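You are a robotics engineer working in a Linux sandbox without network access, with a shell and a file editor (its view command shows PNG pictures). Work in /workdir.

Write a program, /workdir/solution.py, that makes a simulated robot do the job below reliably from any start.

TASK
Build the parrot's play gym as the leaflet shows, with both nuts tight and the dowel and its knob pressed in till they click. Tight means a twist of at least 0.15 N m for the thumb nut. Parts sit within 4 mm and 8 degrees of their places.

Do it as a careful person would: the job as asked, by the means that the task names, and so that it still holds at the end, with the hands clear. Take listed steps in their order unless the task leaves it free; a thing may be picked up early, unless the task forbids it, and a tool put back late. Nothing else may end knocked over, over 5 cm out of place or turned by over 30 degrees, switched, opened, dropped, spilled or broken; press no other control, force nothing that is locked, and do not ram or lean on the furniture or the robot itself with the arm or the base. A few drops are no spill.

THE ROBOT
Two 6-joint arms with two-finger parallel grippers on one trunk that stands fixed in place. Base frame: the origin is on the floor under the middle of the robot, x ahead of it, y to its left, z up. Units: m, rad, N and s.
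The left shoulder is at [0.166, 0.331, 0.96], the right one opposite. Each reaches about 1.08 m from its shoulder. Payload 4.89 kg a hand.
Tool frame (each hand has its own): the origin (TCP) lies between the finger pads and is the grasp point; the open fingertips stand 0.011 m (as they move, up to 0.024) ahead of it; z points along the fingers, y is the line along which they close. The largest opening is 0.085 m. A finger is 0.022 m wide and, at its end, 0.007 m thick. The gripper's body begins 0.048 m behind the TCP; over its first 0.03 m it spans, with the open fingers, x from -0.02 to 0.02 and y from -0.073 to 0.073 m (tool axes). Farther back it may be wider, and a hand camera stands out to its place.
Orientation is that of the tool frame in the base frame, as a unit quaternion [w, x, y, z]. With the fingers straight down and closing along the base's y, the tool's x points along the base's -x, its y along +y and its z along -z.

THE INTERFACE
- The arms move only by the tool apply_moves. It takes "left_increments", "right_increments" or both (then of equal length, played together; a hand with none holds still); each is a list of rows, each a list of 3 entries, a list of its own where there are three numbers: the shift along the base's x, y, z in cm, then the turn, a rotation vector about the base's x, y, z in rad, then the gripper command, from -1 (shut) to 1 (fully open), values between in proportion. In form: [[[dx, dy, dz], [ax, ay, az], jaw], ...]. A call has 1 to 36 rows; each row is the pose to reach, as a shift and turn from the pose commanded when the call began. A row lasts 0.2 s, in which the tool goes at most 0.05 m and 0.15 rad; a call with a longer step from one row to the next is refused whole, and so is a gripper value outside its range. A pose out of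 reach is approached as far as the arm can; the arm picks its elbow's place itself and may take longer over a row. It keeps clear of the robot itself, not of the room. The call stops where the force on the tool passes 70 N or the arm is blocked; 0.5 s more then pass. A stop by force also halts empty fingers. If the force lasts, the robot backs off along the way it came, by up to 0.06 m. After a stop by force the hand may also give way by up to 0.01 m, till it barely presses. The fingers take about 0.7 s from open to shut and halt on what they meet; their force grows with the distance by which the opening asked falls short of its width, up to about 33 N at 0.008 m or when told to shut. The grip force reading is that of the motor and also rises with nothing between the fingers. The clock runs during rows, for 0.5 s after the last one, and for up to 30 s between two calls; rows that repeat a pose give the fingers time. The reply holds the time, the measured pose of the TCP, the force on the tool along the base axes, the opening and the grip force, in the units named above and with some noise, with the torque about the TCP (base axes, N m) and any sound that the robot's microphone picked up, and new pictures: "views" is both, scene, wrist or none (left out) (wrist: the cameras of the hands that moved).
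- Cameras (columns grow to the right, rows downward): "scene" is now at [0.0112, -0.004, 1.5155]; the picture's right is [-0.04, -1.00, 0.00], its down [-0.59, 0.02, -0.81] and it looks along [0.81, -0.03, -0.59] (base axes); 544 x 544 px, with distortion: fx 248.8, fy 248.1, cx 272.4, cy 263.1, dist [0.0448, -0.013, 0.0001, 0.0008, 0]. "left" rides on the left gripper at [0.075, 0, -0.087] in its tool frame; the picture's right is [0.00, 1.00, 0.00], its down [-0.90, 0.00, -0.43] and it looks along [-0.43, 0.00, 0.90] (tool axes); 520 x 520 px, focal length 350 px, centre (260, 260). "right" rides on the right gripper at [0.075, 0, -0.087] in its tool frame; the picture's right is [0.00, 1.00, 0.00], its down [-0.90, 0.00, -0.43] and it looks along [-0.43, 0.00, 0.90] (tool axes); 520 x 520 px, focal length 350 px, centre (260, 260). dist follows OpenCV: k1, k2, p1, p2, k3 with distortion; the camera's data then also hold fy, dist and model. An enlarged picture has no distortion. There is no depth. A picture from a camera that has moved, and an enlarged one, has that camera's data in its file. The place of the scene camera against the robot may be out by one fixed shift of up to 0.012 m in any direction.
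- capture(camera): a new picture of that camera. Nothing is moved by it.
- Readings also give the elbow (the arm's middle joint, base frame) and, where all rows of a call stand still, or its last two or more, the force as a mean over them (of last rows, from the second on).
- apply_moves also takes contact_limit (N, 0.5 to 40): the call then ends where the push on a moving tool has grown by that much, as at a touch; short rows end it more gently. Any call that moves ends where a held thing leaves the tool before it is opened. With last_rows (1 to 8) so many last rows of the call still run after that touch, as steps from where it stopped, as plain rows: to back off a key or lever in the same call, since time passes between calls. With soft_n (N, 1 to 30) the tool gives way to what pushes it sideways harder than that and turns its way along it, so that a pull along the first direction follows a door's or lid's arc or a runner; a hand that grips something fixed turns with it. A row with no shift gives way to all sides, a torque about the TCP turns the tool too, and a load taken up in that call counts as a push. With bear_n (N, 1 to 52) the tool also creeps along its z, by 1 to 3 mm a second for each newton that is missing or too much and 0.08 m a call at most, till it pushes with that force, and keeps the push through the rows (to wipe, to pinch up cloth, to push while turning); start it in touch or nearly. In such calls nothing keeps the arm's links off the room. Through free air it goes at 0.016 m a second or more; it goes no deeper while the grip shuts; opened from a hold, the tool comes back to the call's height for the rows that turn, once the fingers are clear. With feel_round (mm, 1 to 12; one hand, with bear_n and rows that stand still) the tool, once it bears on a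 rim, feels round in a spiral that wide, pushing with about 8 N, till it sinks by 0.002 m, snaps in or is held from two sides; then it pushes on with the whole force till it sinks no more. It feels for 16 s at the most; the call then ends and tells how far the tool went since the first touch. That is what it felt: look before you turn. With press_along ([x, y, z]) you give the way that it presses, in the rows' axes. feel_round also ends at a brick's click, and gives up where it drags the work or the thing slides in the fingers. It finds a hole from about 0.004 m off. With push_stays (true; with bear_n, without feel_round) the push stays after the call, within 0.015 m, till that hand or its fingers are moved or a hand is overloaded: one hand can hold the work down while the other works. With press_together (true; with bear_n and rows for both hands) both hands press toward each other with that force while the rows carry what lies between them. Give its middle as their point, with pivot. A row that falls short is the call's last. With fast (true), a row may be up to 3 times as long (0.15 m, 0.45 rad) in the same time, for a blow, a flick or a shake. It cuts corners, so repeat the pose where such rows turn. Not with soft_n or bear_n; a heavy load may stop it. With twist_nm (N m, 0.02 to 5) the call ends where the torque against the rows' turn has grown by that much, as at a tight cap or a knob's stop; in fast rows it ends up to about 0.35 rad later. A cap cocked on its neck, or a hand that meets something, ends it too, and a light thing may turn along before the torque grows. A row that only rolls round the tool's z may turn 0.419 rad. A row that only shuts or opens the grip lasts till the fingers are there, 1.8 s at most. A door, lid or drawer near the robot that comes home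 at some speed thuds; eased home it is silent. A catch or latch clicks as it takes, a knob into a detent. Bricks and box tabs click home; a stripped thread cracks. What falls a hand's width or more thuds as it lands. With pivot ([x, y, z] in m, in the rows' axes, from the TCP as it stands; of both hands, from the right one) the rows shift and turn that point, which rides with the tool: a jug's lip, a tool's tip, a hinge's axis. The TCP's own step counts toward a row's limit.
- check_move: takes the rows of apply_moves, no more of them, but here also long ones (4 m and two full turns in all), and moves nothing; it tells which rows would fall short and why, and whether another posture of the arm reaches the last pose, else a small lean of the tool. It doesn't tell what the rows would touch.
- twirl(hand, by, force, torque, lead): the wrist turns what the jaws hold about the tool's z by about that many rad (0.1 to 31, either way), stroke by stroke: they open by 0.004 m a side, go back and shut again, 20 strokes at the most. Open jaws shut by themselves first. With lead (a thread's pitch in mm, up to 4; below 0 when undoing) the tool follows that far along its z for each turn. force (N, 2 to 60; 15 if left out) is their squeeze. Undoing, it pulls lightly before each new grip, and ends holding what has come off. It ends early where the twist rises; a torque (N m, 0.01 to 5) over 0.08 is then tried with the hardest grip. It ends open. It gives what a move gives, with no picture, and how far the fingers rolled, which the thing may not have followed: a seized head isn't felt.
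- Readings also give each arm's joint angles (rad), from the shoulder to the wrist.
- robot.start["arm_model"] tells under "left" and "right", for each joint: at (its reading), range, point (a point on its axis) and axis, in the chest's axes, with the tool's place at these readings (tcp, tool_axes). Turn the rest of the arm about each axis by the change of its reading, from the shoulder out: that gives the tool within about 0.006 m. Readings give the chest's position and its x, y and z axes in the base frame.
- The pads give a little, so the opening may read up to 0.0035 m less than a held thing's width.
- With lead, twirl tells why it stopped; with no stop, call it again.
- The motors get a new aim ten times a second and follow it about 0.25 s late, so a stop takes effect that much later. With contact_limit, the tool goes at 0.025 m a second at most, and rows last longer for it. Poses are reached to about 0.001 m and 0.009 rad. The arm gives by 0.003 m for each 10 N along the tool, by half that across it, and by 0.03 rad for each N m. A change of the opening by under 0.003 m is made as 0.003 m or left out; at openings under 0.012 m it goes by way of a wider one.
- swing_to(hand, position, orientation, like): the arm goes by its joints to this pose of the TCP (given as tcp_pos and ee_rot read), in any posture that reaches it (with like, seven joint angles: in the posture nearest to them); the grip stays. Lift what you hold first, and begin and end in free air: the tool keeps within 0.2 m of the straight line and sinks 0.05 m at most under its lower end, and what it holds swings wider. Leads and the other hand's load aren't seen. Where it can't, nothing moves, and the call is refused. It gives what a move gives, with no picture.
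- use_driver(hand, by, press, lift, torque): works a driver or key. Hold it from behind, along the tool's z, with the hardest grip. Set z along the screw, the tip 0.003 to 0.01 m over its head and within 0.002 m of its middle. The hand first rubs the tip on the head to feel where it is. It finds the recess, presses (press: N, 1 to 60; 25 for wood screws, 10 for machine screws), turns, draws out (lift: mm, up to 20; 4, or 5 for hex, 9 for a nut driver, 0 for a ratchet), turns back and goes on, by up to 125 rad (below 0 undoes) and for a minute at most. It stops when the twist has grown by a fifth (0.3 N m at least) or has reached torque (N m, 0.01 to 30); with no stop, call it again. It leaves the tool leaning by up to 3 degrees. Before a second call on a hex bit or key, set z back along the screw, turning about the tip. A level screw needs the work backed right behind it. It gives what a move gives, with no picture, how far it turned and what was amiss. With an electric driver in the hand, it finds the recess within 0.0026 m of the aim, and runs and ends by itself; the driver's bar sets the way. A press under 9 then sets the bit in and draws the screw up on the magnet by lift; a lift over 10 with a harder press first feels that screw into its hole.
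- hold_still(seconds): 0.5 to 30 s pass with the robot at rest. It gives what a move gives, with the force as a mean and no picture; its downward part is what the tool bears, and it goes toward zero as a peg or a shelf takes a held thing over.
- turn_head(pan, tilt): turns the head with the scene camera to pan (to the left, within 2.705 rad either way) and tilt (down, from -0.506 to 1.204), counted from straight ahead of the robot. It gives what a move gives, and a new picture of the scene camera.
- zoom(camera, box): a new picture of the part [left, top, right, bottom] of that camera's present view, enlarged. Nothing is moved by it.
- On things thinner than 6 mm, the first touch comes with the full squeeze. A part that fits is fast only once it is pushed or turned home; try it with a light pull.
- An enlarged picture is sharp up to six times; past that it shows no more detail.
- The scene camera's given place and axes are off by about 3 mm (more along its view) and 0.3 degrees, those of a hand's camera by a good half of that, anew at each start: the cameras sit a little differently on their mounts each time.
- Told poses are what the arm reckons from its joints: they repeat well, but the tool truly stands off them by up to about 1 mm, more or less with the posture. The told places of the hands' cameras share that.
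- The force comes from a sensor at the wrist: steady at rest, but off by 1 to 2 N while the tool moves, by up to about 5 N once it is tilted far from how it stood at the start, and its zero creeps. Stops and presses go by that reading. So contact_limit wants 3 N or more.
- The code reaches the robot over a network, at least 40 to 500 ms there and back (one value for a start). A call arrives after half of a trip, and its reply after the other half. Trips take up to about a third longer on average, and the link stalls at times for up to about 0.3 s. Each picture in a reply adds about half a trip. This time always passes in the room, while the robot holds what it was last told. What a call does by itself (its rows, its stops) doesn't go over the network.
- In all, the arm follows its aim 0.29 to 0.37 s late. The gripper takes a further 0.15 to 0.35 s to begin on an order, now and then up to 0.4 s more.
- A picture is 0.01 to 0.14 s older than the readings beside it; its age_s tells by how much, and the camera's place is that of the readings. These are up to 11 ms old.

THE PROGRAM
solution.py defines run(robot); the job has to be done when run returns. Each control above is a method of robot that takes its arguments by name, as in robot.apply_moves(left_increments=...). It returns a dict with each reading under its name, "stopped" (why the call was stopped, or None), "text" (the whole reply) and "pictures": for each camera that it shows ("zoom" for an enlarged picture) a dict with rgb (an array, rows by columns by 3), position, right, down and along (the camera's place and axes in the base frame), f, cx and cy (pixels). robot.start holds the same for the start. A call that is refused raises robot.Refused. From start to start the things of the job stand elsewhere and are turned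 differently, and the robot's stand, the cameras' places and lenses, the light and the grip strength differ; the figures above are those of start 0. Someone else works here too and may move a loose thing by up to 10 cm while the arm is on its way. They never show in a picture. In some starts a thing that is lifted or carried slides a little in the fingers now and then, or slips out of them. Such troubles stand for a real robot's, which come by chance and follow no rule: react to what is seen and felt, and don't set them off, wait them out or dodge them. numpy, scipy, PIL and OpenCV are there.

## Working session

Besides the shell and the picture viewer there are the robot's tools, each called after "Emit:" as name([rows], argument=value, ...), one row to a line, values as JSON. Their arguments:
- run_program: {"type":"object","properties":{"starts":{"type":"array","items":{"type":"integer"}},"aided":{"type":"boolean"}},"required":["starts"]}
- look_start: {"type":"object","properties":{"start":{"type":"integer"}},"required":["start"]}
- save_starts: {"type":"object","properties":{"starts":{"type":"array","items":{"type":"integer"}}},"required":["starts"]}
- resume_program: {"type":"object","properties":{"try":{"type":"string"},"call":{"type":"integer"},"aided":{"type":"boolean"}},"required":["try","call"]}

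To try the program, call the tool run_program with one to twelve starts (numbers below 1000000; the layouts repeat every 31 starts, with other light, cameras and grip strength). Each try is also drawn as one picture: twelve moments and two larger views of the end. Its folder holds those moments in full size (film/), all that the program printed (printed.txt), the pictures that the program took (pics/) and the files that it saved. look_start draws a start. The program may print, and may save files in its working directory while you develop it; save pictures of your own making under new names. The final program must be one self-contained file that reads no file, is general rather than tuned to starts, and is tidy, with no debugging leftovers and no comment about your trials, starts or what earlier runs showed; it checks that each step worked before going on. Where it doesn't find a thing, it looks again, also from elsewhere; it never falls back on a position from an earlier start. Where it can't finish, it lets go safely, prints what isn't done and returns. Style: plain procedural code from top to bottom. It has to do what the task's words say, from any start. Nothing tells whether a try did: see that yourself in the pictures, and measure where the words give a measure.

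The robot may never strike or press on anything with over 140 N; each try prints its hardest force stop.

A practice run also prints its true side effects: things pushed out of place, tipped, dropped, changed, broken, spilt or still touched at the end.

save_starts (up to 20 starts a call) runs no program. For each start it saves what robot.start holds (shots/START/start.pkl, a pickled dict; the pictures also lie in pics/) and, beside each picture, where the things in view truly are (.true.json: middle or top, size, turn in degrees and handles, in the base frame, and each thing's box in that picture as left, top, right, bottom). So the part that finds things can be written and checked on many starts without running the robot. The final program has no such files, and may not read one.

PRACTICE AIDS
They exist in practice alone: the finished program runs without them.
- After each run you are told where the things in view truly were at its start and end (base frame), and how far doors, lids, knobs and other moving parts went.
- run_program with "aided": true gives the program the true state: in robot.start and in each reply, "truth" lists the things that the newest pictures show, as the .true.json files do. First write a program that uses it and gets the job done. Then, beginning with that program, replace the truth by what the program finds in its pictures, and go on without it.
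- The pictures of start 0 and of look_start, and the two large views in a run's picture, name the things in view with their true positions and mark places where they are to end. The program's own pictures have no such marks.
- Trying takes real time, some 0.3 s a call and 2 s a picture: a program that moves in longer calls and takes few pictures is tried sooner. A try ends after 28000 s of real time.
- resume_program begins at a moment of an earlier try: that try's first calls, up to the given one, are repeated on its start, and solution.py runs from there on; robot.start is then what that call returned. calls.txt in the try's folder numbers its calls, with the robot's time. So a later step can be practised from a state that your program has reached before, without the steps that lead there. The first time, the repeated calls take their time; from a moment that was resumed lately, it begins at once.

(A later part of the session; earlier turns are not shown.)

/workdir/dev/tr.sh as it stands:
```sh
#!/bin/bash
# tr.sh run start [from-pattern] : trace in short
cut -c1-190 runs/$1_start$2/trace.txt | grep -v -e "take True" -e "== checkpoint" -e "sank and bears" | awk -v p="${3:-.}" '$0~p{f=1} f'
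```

```bash
cd /workdir; echo == 3; dev/tr.sh 018 3 | cut -c1-150 | head -24; echo == 8;  dev/tr.sh 018 8 | cut -c1-150 | head -22; echo == 4; dev/tr.sh 018 4 "plan perch" | cut -c1-150 | head -9; echo == 1; dev/tr.sh 018 1 "plan perch" | cut -c1-150 | grep -v "in hand" | head -30
```

```text
== 3
[28 64s] plan right post left c2.3 t40 a-0 undr s0.577 -> t40 a-4 undr s0.771  grip [ -5.   0. 144.] (0s)
[30 94s]  sight right post False d(0.0 0.0 0.0 | 0.0 0.0 0.0) ERR(17.4 -3.0 1.7 t0)
[33 98s]  locate board rack (917.4 407.0 741.7 y0.0 l0.0)
[34 98s]  sight right post True d(1.7 1.3 0.0 | 0.0 0.0 -0.6) ERR(19.1 -1.7 1.7 t0)
[34 98s]  take False F[ 0.3  0.1 -0.1] T[-0.02  0.04 -0.02] o31.7
[34 98s] plan right post left c2.3 t40 a-1 undr s0.579 -> t40 a-4 undr s0.771  grip [ -5.   0. 144.] (0s)
[36 105s]  sight right post False d(0.0 0.0 0.0 | 0.0 0.0 0.0) ERR(19.1 -1.7 1.7 t0)
[39 109s]  locate board rack (917.4 407.0 741.7 y0.0 l0.0)
[40 109s]  sight right post True d(1.7 1.3 0.0 | 0.0 0.0 0.0) ERR(19.0 -1.8 1.7 t0)
[40 109s]  take False F[ 0.5  0.3 -0.5] T[-0.04  0.07 -0.01] o31.7
[40 109s] plan right post left c2.3 t40 a-1 undr s0.579 -> t40 a-4 undr s0.771  grip [ -5.   0. 144.] (0s)
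[42 116s]  sight right post False d(0.0 0.0 0.0 | 0.0 0.0 0.0) ERR(19.0 -1.8 1.7 t0)
[45 120s]  locate board rack (917.4 407.0 741.7 y0.0 l0.0)
[46 120s]  sight right post True d(1.7 1.3 0.0 | 0.0 0.0 0.1) ERR(19.0 -1.8 1.7 t0)
[46 120s]  take False F[ 0.1  0.  -0.1] T[ 0.01  0.02 -0.01] o31.7
[46 120s] plan right post left c2.3 t40 a-0 undr s0.579 -> t40 a-4 undr s0.771  grip [ -5.   0. 144.] (0s)
[48 126s]  sight right post True d(12.4 7.2 0.0 | 0.0 0.0 -4.7) ERR(31.4 5.5 1.7 t0)
[52 133s] MISHAP in take the fingers did not get hold of the right post
[52 133s] plan right post left c2.3 t40 a-5 undr s0.593 -> t40 a-4 undr s0.771  grip [ -5.   0. 144.] (0s)
[54 134s]  sight right post False d(0.0 0.0 0.0 | 0.0 0.0 0.0) ERR(31.4 5.5 1.7 t0)
[57 138s]  locate board rack (917.2 406.9 741.7 y-0.0 l0.0)
[58 138s]  sight right post True d(1.8 1.3 0.0 | 0.0 0.0 4.8) ERR(19.1 -1.7 1.7 t0)
[58 138s]  take False F[ 0.1 -0.2 -0.5] T[ 0.05  0.02 -0.02] o31.7
[58 138s] plan right post left c2.3 t40 a-0 undr s0.579 -> t40 a-4 undr s0.771  grip [ -5.   0. 144.] (0s)
== 8
[33 78s]  locate green rung True (1041.0 323.5 749.2 y26.1 l0.0)
[33 78s] plan right post left c2.8 t40 a-1 undr s0.558 -> t40 a2 undr s0.789  grip [-16.   0.  69.] (0s)
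[35 110s]  sight right post True d(0.2 0.1 0.0 | 0.0 0.0 0.6) ERR(1.3 -0.5 -0.3 t0)
[40 122s]   text: heard: thud
[40 122s]   STOP stopped in row 17 (left hand): the held thing left the tool; the commanded pose is now the measured one
[40 122s] MISHAP in play the right post has slipped out of the fingers
[46 135s]  locate right post True (956.0 316.8 776.7 y4.3 l0.0)
[46 135s] plan right post left c3.0 t40 a4 undr s0.653 -> t40 a2 undr s0.795  grip [-12.   0. 135.] (0s)
[48 141s]  sight right post False d(0.0 0.0 0.0 | 0.0 0.0 0.0) ERR(1.0 -129.2 15.7 t0)
[48 141s]  take False F[-0.4 -1.1  0.2] T[ 0.11 -0.05  0.06] o0.0
[48 141s] plan right post left c3.0 t40 a37 undr s0.621 -> t40 a2 undr s0.790  grip [-16.   0. 109.] (0s)
[50 149s]  sight right post True d(13.4 5.0 0.0 | 0.0 0.0 2.3) ERR(-38.1 -26.7 15.7 t0)
[55 158s] MISHAP in take the fingers did not get hold of the right post
[55 158s] plan right post left c3.1 t40 a39 undr s0.644 -> t40 a2 undr s0.795  grip [-12.   0. 135.] (0s)
[57 160s]  sight right post True d(3.9 0.5 0.0 | 0.0 0.0 4.6) ERR(-34.2 -26.1 15.7 t0)
[62 169s] MISHAP in take the fingers did not get hold of the right post
[62 169s] plan right post left c3.1 t40 a44 undr s0.657 -> t40 a2 undr s0.795  grip [-12.   0. 135.] (0s)
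[64 170s]  sight right post True d(-0.5 -5.2 0.0 | 0.0 0.0 0.6) ERR(-34.7 -31.3 15.7 t0)
[69 179s] MISHAP in take the fingers did not get hold of the right post
[69 179s] GAVE UP right post
== 4
[58 162s] plan perch left c2.8 t21 a-71 undr s0.513 -> t21 a-63 undr s0.776  grip [-3.  1. 31.] (0s)
[60 168s]  sight perch True d(0.3 0.8 0.0 | 0.0 0.0 -0.1) ERR(0.9 1.2 -0.0 t0)
[65 178s]   text: heard: thud
[65 178s]   STOP stopped in row 8 (left hand): the held thing left the tool; the commanded pose is now the measured one
[65 178s] MISHAP in play the perch has slipped out of the fingers
[73 206s]  locate perch True (732.7 246.7 773.0 y-173.2 l90.0)
[73 206s] plan perch left c3.4 t58 a7 undr s0.440 -> t32 a8 undr s0.723  grip [-7.  0. 20.] (0s)
[75 218s]  sight perch False d(0.0 0.0 0.0 | 0.0 0.0 0.0) ERR(0.8 86.6 24.0 t0)
[83 242s]  locate perch True (843.0 173.5 777.0 y7.2 l90.0)
== 1
[69 179s] plan perch left c3.0 t7 a6 undr s0.564 -> t7 a1 undr s0.794  grip [-3. 60. 30.] (0s)
[71 184s]  sight perch True d(-0.2 0.4 0.0 | 0.0 0.0 0.0) ERR(-1.1 -0.5 -0.3 t0)
[80 202s]  lower short 0.1 dF [0.3 0.1 0.9] stopped
[83 206s]  inspect True 0.93 (rival 0.91) d(0.4 -0.2 1.3 | -0.4 -0.2 0.3) ERR(-0.9 -0.4 -0.3 t0)
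[83 206s] plan left nut left c2.5 t10 a-27 undr s0.569 -> t10 a16 undr s0.769  grip [-2. -0. 30.] (1s)
[85 210s]  sight left nut True d(-0.6 0.8 0.0 | 0.0 0.0 0.0) true?
[94 228s]  lower short 5.8 dF [-0.3  0.1  0.7] stopped
[157 433s]   twist drop 0.28
[157 433s]  tight after 63 calls F[-0.2 -0.3 -0.2] T[-0.02 -0.04  0.  ] o36.4 short 0.0
[160 436s]  base True d(2.9 -1.1 0.0 | 0.0 0.0 0.1) ERR(-0.7 3.6 0.2 t0)
[160 436s]  inspect False 0.25 (rival 0.18) d(-0.0 -0.2 -0.2 | 0.0 0.0 0.0) 
[166 450s]  locate left nut True (871.6 242.7 753.7 y144.9 l90.0)
[166 450s] plan left nut None
[166 450s] MISHAP in advance there is no grip that brings the left nut to its place
[166 450s] plan left nut None
[166 450s] MISHAP in advance there is no grip that brings the left nut to its place
[166 450s] plan left nut None
[166 450s] MISHAP in advance there is no grip that brings the left nut to its place
[166 450s] plan left nut None
[166 450s] MISHAP in advance there is no grip that brings the left nut to its place
[166 450s] GAVE UP left nut
```

```bash
cd /workdir && echo == 6; dev/tr.sh 018 6 "plan green knob" | cut -c1-150 | head -14; grep -h "twist drop" runs/018_start[26]/trace.txt; echo == 2;  dev/tr.sh 018 2 "plan dowel" | cut -c1-130 | head -28
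```

```text
== 6
[470 1288s] plan green knob right c1.1 t0 a0 undr s0.480 -> t0 a0 undr s0.763  grip [ 0.  0. 28.] (0s)
[472 1294s]  sight green knob True d(1.3 -0.3 0.0 | 0.0 0.0 0.0) true?
[478 1307s]  in hand 0.86 0.83 d(-0.0 -0.3 -0.0 | 0.0 -0.0 0.0) true? 
[480 1309s]  in hand 0.86 0.86 d(-0.1 -0.1 -0.0 | 0.0 -0.0 0.0) true? 
[481 1313s]  threaded True calls 1 F[ 0.4  0.4 -0.2] T[-0.08  0.06  0.01] o24.0 short 9.3 of 14.0
[482 1316s]  lower short 0.6 dF [0.1 0.3 1.3] stopped
[488 1329s]   text: heard: snap
[488 1329s]  bear 25 {} d(0.5 0.4 -1.7 | 0.4 -1.1 -0.1) F[-0.7 -0.1 25.4] T[-0.12 -0.16 -0.04] o0.0 
[489 1332s]  bear 6 {} d(-0.4 -0.3 0.3 | -0.3 0.8 -0.0) F[0.2 0.5 6.2] T[-0.14  0.03 -0.03] o0.0 
[492 1334s]  inspect True 1.00 (rival 0.49) d(0.3 0.4 -0.1 | 0.1 -0.2 -0.0) true?
[492 1334s] plan back cup right c2.1 t20 a15 undr s0.777 -> t20 a29 undr s0.665  grip [-4. -2. 48.] (0s)
[494 1339s]  sight back cup True d(0.5 0.6 0.0 | 0.0 0.0 0.0) ERR(308.1 -144.7 1.1 t0)
[500 1354s]  in hand 0.71 0.69 0.88 d(0.6 0.0 0.0 | -0.0 -0.0 -0.0) ERR(152.7 -16.4 53.9 t0) ALT d(1.1 0.4 -0.1 | -0.5 0.7 -0.1)
[500 1354s]  base True d(0.2 0.3 0.0 | 0.0 0.0 0.2) ERR(0.3 0.7 1.6 t0)
[114 333s]   twist drop 0.00
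[131 388s]   twist drop 0.01
[192 598s]   twist drop 0.20
[197 610s]   twist drop 0.29
[279 876s]   twist drop 0.21
[284 888s]   twist drop 0.23
[190 550s]   twist drop 0.23
[276 815s]   twist drop 0.32
== 2
[375 1103s] plan dowel left c2.4 t30 a-8 undr s0.668 -> t30 a-8 undr s0.698  grip [-10.  -0.  39.] (1s)
[377 1113s]  sight dowel True d(0.2 0.4 0.0 | 0.0 0.0 0.0) true?
[383 1128s]  in hand 0.89 0.80 d(0.6 0.2 0.0 | 0.0 -0.0 0.0) true? 
[383 1128s]  base True d(0.8 -0.5 0.0 | 0.0 0.0 -0.0) ERR(1.6 -0.2 -0.2 t0)
[385 1131s]  in hand 0.84 0.84 0.86 d(0.4 -0.0 0.0 | 0.0 -0.0 0.0) true? 
[386 1136s]  lower short 10.8 dF [-0.7  0.4  0. ] stopped
[387 1138s]  bear 10 {} d(-0.4 -0.1 -6.7 | -0.0 -0.3 0.0) F[-1.   1.2  8.8] T[ 0.04  0.05 -0.05] o10.0 short 4.2
[390 1144s]   text: heard: snap
[390 1144s]  bear 16 {} d(-0.3 -0.1 -5.2 | -0.1 -0.3 0.1) F[-2.7  2.3 11.7] T[ 0.03  0.15 -0.05] o10.0 short -1.0
[396 1152s]  inspect True 0.84 (rival 0.80) d(-1.1 -0.1 -0.9 | 0.1 0.8 0.0) true?
[396 1152s] plan blue block right c2.6 t30 a3 undr s0.552 -> t30 a82 undr s0.682  grip [ 0. -3. 29.] (0s)
[399 1163s]  sight blue block True d(0.6 -0.0 0.0 | 0.0 0.0 0.5) ERR(0.9 -0.2 -0.7 t0)
[405 1177s]  in hand 0.94 0.93 d(-0.4 -0.3 -0.0 | -0.0 -0.0 -0.0) ERR(-0.6 0.9 -0.6 t0) 
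[405 1177s]  base True d(-2.0 1.2 0.0 | 0.0 0.0 0.0) ERR(-0.5 0.8 -0.2 t0)
[405 1177s]  mate dowel d(-0.0 0.0 0.0 | 4.0 -0.3 -0.0) lean 4.00
[407 1180s]  in hand 0.93 0.93 d(-0.0 0.0 -0.0 | -0.0 -0.0 0.0) ERR(-0.4 0.3 -0.3 t0) 
[409 1187s]  bear 8 {} d(0.1 -0.1 -0.1 | 0.3 -0.2 0.0) F[-0.7  1.9  7.1] T[-0.04  0.08  0.06] o32.0 short 111.4
[414 1197s]  bear 8 {} d(0.0 0.0 -0.1 | 0.3 -0.0 0.1) F[-1.1  2.3  8.7] T[-0.06  0.05  0.01] o32.0 short 111.3
[418 1206s]  bear 8 {} d(0.6 -0.6 0.2 | 0.5 -0.4 -0.0) F[-1.5  2.   8.1] T[ 0.06  0.   -0.03] o32.0 short 111.6
[422 1214s]  bear 8 {} d(0.2 -0.4 0.0 | 0.3 -0.2 0.0) F[-0.6  1.6  8.8] T[0.09 0.02 0.04] o32.0 short 111.4
[426 1223s]  bear 8 {} d(0.1 -0.2 -0.1 | 0.4 -0.3 0.0) F[-1.2  2.   7.6] T[ 0.1  -0.03 -0.01] o32.0 short 111.4
[431 1233s]  bear 8 {} d(0.6 -0.3 -0.3 | 0.2 -0.2 -0.1) F[-1.8  1.1  9.1] T[ 0.1  -0.05 -0.02] o32.0 short 111.2
[435 1242s]  bear 8 {} d(0.4 0.0 0.0 | 0.3 -0.2 0.0) F[-0.8  2.1  7.4] T[-0.05  0.03  0.01] o32.0 short 111.4
[438 1246s]  threaded False calls 31 F[-0.1  1.5 -2.8] T[ 0.01 -0.09 -0.02] o32.0 short 117.6 of 112.5
[438 1246s] MISHAP in insert the blue block does not go in
[441 1249s]  in hand 0.94 0.94 d(-0.0 -0.0 -0.0 | -0.0 0.0 0.0) ERR(-0.5 1.2 -0.8 t0) 
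[441 1249s]  mate dowel d(0.0 -0.0 -0.0 | -1.0 0.1 0.0) lean 3.00
[443 1252s]  in hand 0.91 0.91 d(-0.0 0.1 -0.0 | -0.0 -0.0 0.0) ERR(-0.7 0.6 -0.9 t0) 
```

```bash
cd /workdir && wc -l src/* && cat src/00_head.py src/25_kit.py src/30_vision.py
```

```text
   41 src/00_head.py
  169 src/10_geometry.py
   92 src/20_parts.py
   62 src/25_kit.py
  180 src/30_vision.py
  276 src/40_motion.py
  168 src/50_finding.py
  182 src/60_survey.py
  226 src/70_planning.py
  162 src/75_looking.py
  115 src/80_handling.py
  151 src/85_fitting.py
   58 src/90_job.py
 1882 total
"""Builds the parrot's play gym as its leaflet shows.

Every part has a shape model that is fitted to the edges in the pictures: to find it, to see how it
sits in the fingers, and to check it once it is built in. Grips and routes are chosen by reach and
by clearance from everything that has been seen.
"""
import functools
import itertools

import cv2
import numpy as np
from scipy.spatial import ConvexHull
from scipy.spatial.transform import Rotation

MM = 0.001
FULL_OPENING = 0.085
FINGER_GAP = 0.009                   # how much wider than a part the fingers open for it
LEAST_ROOM, AMPLE_ROOM = 0.0012, 0.007
HOVER = 0.008                        # how far a part hovers over its first touch while it is lined up
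LIFT_OFF = 0.02
SLIDE = 0.02                         # how far a part may have slid down in the fingers unnoticed
AWKWARD = 6.0                        # the cost of a grip from which laying the part down first may pay
NUT_TWIST = 0.25                     # N m, well over the 0.15 that counts as tight
HANDS = ("left", "right")
CAMERAS = HANDS + ("scene",)
MAX_STRETCH = 0.806                  # shoulder to wrist; the arm is straight at 0.817
LINK_RADIUS = 0.055
TABLE_GUESS = 0.74                   # the table's height until the hands' cameras have measured it
FOUND = 0.45                         # the likeness from which a thing counts as seen
X, Y, Z = np.eye(3)
MOVES = np.eye(6)                    # shifts along x, y, z, then turns about them
FLAT_MOVES = MOVES[[0, 1, 5]]

JOB = {}                             # the robot, its newest readings and its calibration
THINGS = {}                          # what is known of each thing, by name


class Mishap(Exception):
    """A step went wrong in a way that looking and trying again may mend."""


def kind(turns, pinches=(), lying=(), area=600, tinted=0.7):
    """What a kind of part has besides its shape.

    turns: how many turns about z leave it the same; pinches: (point, closing axis, width, extra cost);
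    lying: the ways it can rest other than upright, each with the turn that repeats it;
    area: what it covers from above (mm2); tinted: the share of it that shows its colour."""
    return dict(turns=np.array([spin(Z, 360 * k / turns) for k in range(turns)]), pinches=pinches,
                rests=[(np.eye(4), 0 if turns == ROUND else 360 / turns), *lying], area=area, tinted=tinted)


def bar_pinches(places, rolls, z, width):
    return [((0, y, z), np.array([np.cos(roll), 0, s * np.sin(roll)]), width, abs(y) / 80 + roll)
            for y in places for roll in np.radians(rolls) for s in ((1, -1) if roll else (1,))]


ROUND = 24
ON_SIDE, ON_EDGE, UPSIDE_DOWN = (spin(Y, 90), 360), (spin(Y, 90), 180), (spin(X, 180), 0)
KINDS = {
    "base": kind(1, area=64000),
    "rack": kind(1, area=30000),
    "post": kind(4, [((0, 0, z), Y, 22, z / 300) for z in (60, 80, 100, 120, 138)], [ON_SIDE], 3000),
    "perch": kind(2, bar_pinches((0, -60, 60), (0, 7, 13, 22, 32), 9, 18), [ON_SIDE], 5500),
    "nut": kind(ROUND, [((0, 0, 10), Y, 28, 0)], [UPSIDE_DOWN, ON_SIDE], tinted=0.4),
    "side": kind(1, [((x, 0, z), s * Y, 12, abs(x) / 100) for s in (1, -1)
                     for x, z in ((48, 95), (16, 70), (0, 45), (-16, 43), (32, 80))],
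                 [(spin(X, 90), 360), (spin(X, -90), 360)], 1500),
    "rung": kind(2, bar_pinches((0,), (0, 7, 13), 0, 14), area=1800),
    "dowel": kind(ROUND, [((0, 0, z), Y, 10, z / 25) for z in (15, 22, 35, 55, 80, 105)], [(spin(Y, 93), 360)], 900),
    "block": kind(4, [((0, 0, 9), Y, 31.8, 0)], [ON_EDGE], 1000),
    "hexagon": kind(6, [((0, 0, 9), X, 34.3, 0), ((0, 0, 9), Y, 39.6, 3)], [ON_EDGE], 1000),
    "wheel": kind(ROUND, [((0, 0, 9), Y, 38, 0)], [ON_EDGE], 1000),
    "knob": kind(ROUND, [((0, 0, 9), Y, 24, 0)], [ON_SIDE], 450),
    "cup": kind(ROUND, [((0, 0, 35), Y, 49.8, 0)], [UPSIDE_DOWN, (spin(Y, 85), 360)], 1900, 0.25),
}
STOPS = {"nut": 5.5, "dowel": 8, "knob": 8}      # how far over its seat a part stops before it is turned or pressed


def leaflet_steps():
    """The parts in the leaflet's order.

    Each has a name, kind, colour, seat over the base's top (mm), the parts that it goes onto,
    and how far (mm) it slides from the first touch to its seat."""
    posts, sides = ("left post", "right post"), ("left ladder side", "right ladder side")
    slot_x, slot_y = np.mean(LADDER_SLOTS, 0)
    stack = (("blue", "block", 6.5), ("orange", "wheel", 24.5), ("purple", "hexagon", 40.5), ("yellow", "wheel", 58.5),
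             ("red", "block", 74.5), ("green", "knob", 105))
    return [
        *[(name, "post", "wood", (*hole, 0), (), 16) for name, hole in zip(posts[::-1], POST_HOLES[::-1])],
        ("perch", "perch", "wood", (POST_HOLES[0][0], 0, 150), posts, 26),
        *[(f"{side} nut", "nut", "white", (*hole, 168), (post,), 8) for side, hole, post in zip(HANDS, POST_HOLES, posts)],
        *[(name, "side", "wood", (*slot, 0), (), 12) for name, slot in zip(sides, LADDER_SLOTS)],
        *[(f"{colour} rung", "rung", colour, (slot_x + x, slot_y, z + 7), sides, 20)
          for colour, (x, z) in zip(("red", "yellow", "green", "blue"), NOTCHES)],
        ("dowel", "dowel", "wood", (*DOWEL_HOLE, 0), (), 15),
        *[(f"{colour} {piece}", piece, colour, (*DOWEL_HOLE, z), ("dowel",), 119 - z) for colour, piece, z in stack],
        *[(f"{row} cup", "cup", "steel", (*hole, -9), (), 9) for row, hole in zip(("back", "front"), CUP_HOLES)],
    ]


ORDER = [step[0] for step in leaflet_steps()]


# ---------------------------------------------------------------- fitting shapes to pictures

def project(view, points):
    """Pixels and depths of points."""
    p = (np.asarray(points, float) - view["T"][:3, 3]) @ view["T"][:3, :3]
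    depth = np.maximum(p[..., 2], 1e-3)
    return p[..., :2] / depth[..., None] * view["f"] + view["centre"], depth


def on_level(view, pixels, z):
    """Where the rays through these pixels meet the level z."""
    xy = (np.asarray(pixels, float) - view["centre"]) / view["f"]
    rays = np.concatenate([xy, np.ones_like(xy[..., :1])], -1) @ view["T"][:3, :3].T
    return view["T"][:3, 3] + rays * ((z - view["T"][2, 3]) / np.minimum(rays[..., 2], -1e-3))[..., None]


def in_sight(view, points, others, margin=4):
    """Which points lie in the picture with none of the other solids before them."""
    pixels, _ = project(view, points)
    height, width = view["rgb"].shape[:2]
    seen = ((pixels > margin) & (pixels < [width - margin, height - margin])).all(1)
    eye = view["T"][:3, 3]
    for shape, T, grow in list(others) + view["before"]:
        middle = apply(T, shape["middle"])
        ray = points - eye
        share = np.clip(ray @ (middle - eye) / (ray * ray).sum(1), 0, 1)
        near = seen & (np.linalg.norm(eye + share[:, None] * ray - middle, axis=1) < shape["size"] + grow)
        if near.any():
            back = inverse(T)
            seen[near] = ~hidden(shape, apply(back, points[near]), apply(back, eye), grow=grow)
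    return seen


def outline(shape, T, view, others=()):
    """The shape's edges as the view should show them: points, pixels, normals, and which are its rim."""
    eye = apply(inverse(T), view["T"][:3, 3])
    to_eye = unit(eye - shape["points"])
    front_a, front_b = [(shape[face] * to_eye).sum(1) for face in ("face_a", "face_b")]
    rim = (front_a > 0) != (front_b > 0)
    keep = rim | (~shape["smooth"] & (np.minimum(front_a, front_b) > 0.12) & (shape["radius"] == 0))
    across = unit(np.cross(shape["tangent"], to_eye))
    across *= np.where((across * (shape["face_a"] + shape["face_b"])).sum(1) < 0, -1, 1)[:, None]
    keep &= np.abs((shape["tangent"] * to_eye).sum(1)) < 0.97
    points = (shape["points"] + shape["radius"][:, None] * across)[keep]
    clear = ~hidden(shape, points, eye, shape["owner"][keep], -0.1 * MM)
    points = apply(T, points)
    clear &= in_sight(view, points, others)
    points = points[clear]
    pixels, depth = project(view, points)
    run = unit(project(view, points + 1e-4 * shape["tangent"][keep][clear] @ T[:3, :3].T)[0] - pixels)
    return dict(points=points, pixels=pixels, normals=run[:, ::-1] * [1, -1], scale=view["f"] / depth,
                rim=(rim & (shape["owner"] >= 0))[keep][clear])


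def contrast(change, colour):
    """A change of colour as it counts for an edge: shade counts less than hue."""
    level = np.linalg.norm(colour, axis=-1, keepdims=True) + 1e-3
    shade = (change * colour).sum(-1, keepdims=True) * colour / level ** 2
    return (0.5 * shade + 1.6 * (change - shade)) / (level + 40)


def blurred(view, sigma):
    key = ("blur", max(0.7, round(sigma * 2) / 2))
    if key not in view:
        view[key] = cv2.GaussianBlur(view["rgb"].astype(np.float32), (0, 0), key[1])
    return view[key], key[1]


def edge_offsets(view, edges, reach):
    """For each edge sample: how far along its normal (m) the picture's edge lies, and how sure that is."""
    if not len(edges["points"]):
        return np.zeros(0), np.zeros(0)
    scale = np.median(edges["scale"])
    image, sigma = blurred(view, min(0.2 * reach * scale, 2.5))
    half = max(reach * scale, 2.0)
    steps = np.arange(-int(half * 2) - 3, int(half * 2) + 4) * 0.5
    line = edges["pixels"][:, None] + steps[None, :, None] * edges["normals"][:, None]
    side = (edges["normals"][:, ::-1] * [1, -1])[:, None] * max(1.0, 0.6 * MM * scale)
    profile = sum(cv2.remap(image, (line + k * side).astype(np.float32), None, cv2.INTER_LINEAR,
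                            borderMode=cv2.BORDER_REPLICATE) for k in (-1, 0, 1)) / 3
    colour = profile.mean(1, keepdims=True)
    strength = np.linalg.norm(contrast(profile[:, 4:] - profile[:, :-4], colour), axis=2) * np.hypot(sigma, 1.3)
    left, mid, right = strength[:, :-2], strength[:, 1:-1], strength[:, 2:]
    steps = steps[3:-3]
    worth = np.where((mid >= left) & (mid > right), mid, 0) * np.exp(-0.5 * (steps / half) ** 2)
    rows, best = np.arange(len(worth)), worth.argmax(1)
    a, b, c = left[rows, best], mid[rows, best], right[rows, best]
    offset = steps[best] + 0.25 * (a - c) / np.minimum(a - 2 * b + c, -1e-9)
    sure = np.clip((worth[rows, best] - 0.015) / 0.05, 0, 1)
    return np.where(sure > 0, offset, 0) / edges["scale"], sure


def pixel_rates(view, points, moves, about):
    """How the points' pixels run with each move (a shift and a turn about a point)."""
    start = project(view, points)[0]
    return np.stack([project(view, points + 1e-5 * (move[:3] + np.cross(move[3:], points - about)))[0] - start
                     for move in moves], -1) / 1e-5


def moved(T, moves, amounts, about):
    total = amounts @ moves
    return shifted(turned(T, total[3:], about), total[:3])


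def edge_rates(view, edges, moves, about):
    """How far each edge sample runs along its normal with each move."""
    return np.einsum("ni,nik->nk", edges["normals"] / edges["scale"][:, None],
                     pixel_rates(view, edges["points"], moves, about))


def edge_terms(view, edges, reach):
    """The offsets of the picture's edges within a reach (mm), their weights and their slack."""
    offsets, sure = edge_offsets(view, edges, reach * MM)
    return offsets, sure * np.where(edges["rim"], 1, 0.7), np.maximum(0.35 * reach * MM, 0.7 / edges["scale"])


def robust_step(rates, offsets, sure, slack, trust, amounts):
    """The step that best explains the offsets, strays counting little; and which of them it explains."""
    step = np.zeros(len(trust))
    for _ in range(6):
        weight = sure / (1 + ((offsets - rates @ step) / slack) ** 2) ** 2 / (0.8 * MM) ** 2
        step = np.linalg.solve(rates.T @ (weight[:, None] * rates) + np.diag(trust ** -2.0),
                               rates.T @ (weight * offsets) - amounts / trust ** 2)
    return step, (sure > 0.2) & (np.abs(offsets - rates @ step) < np.maximum(0.5 * MM, 1.5 * slack))


def refine(shape, T, views, moves, others=(), trust=None, reaches=(2.0, 1.2, 0.7, 0.5)):
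    """Slide the shape along the moves till its edges lie on the pictures'.

    trust gives, for each move, how far (m or rad) the first pose is expected to be out.
    Returns the pose, the share of its edges that were found, and how many were looked for."""
    about, amounts, start = apply(T, shape["middle"]), np.zeros(len(moves)), T
    trust = np.full(len(moves), 0.2) if trust is None else np.asarray(trust)
    for reach in reaches:
        outlines = [(view, outline(shape, T, view, others)) for view in views]
        if sum(len(edges["points"]) for _, edges in outlines) < 8:
            return T, 0.0, 0
        terms = [(edge_rates(view, edges, moves, about), *edge_terms(view, edges, reach)) for view, edges in outlines]
        step, hits = robust_step(*map(np.concatenate, zip(*terms)), trust, amounts)
        amounts += step
        T = moved(start, moves, amounts, about)
    return T, hits.mean(), len(hits)


def edge_maps(view, sigma):
    """How strongly each pixel looks like an edge, for eight directions."""
    key = ("edges", max(1.0, round(sigma * 2) / 2))
    if key not in view:
        image, fine = blurred(view, 0.5 * key[1])
        gx, gy = [contrast(cv2.Sobel(image, -1, k, 1 - k) / 4, image) * np.hypot(fine, 1.3) for k in (1, 0)]
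        xx, xy, yy = (gx * gx).sum(2), (gx * gy).sum(2), (gy * gy).sum(2)
        angles = np.arange(8) * np.pi / 8
        power = [np.sqrt(np.abs(np.cos(a) ** 2 * xx + np.sin(2 * a) * xy + np.sin(a) ** 2 * yy)) for a in angles]
        view[key] = np.array([cv2.GaussianBlur(np.clip((power[k] - 1.5 * power[k - 4]) / 0.09, 0, 1)
                                               .astype(np.float32), (0, 0), 0.6 * key[1]) for k in range(8)])
    return view[key]


def search(shape, guesses, view, moves, spans, step, others=(), keep=3):
    """The best poses among the guesses, each tried on a grid of moves (spans and step in m)."""
    levers = [1.0 if np.any(move[:3]) else shape["size"] for move in moves]
    axes = [np.arange(-np.ceil(s / step), np.ceil(s / step) + 1) * step / l for s, l in zip(spans, levers)]
    grid = np.stack(np.meshgrid(*axes, indexing="ij"), -1).reshape(-1, len(moves))
    results = []
    for T in guesses:
        edges = outline(shape, T, view, others)
        if len(edges["points"]) < 8:
            continue
        few = np.linspace(0, len(edges["points"]) - 1, min(len(edges["points"]), 160)).astype(int)
        about = apply(T, shape["middle"])
        maps = edge_maps(view, step * view["f"] / project(view, about)[1])
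        rates = pixel_rates(view, edges["points"][few], moves, about).astype(np.float32)
        spots = (edges["pixels"][few, :, None] + 0.5 + rates @ grid.T.astype(np.float32)).astype(int)
        way = np.round(np.arctan2(*edges["normals"][few].T[::-1]) * 8 / np.pi).astype(int) % 8
        score = maps[way[:, None], spots[:, 1].clip(0, maps.shape[1] - 1),
                     spots[:, 0].clip(0, maps.shape[2] - 1)].sum(0) / (len(few) + 10)
        results.append((score.max(), moved(T, moves, grid[score.argmax()], about)))
    return [T for _, T in sorted(results, key=lambda r: -r[0])[:keep]]
```

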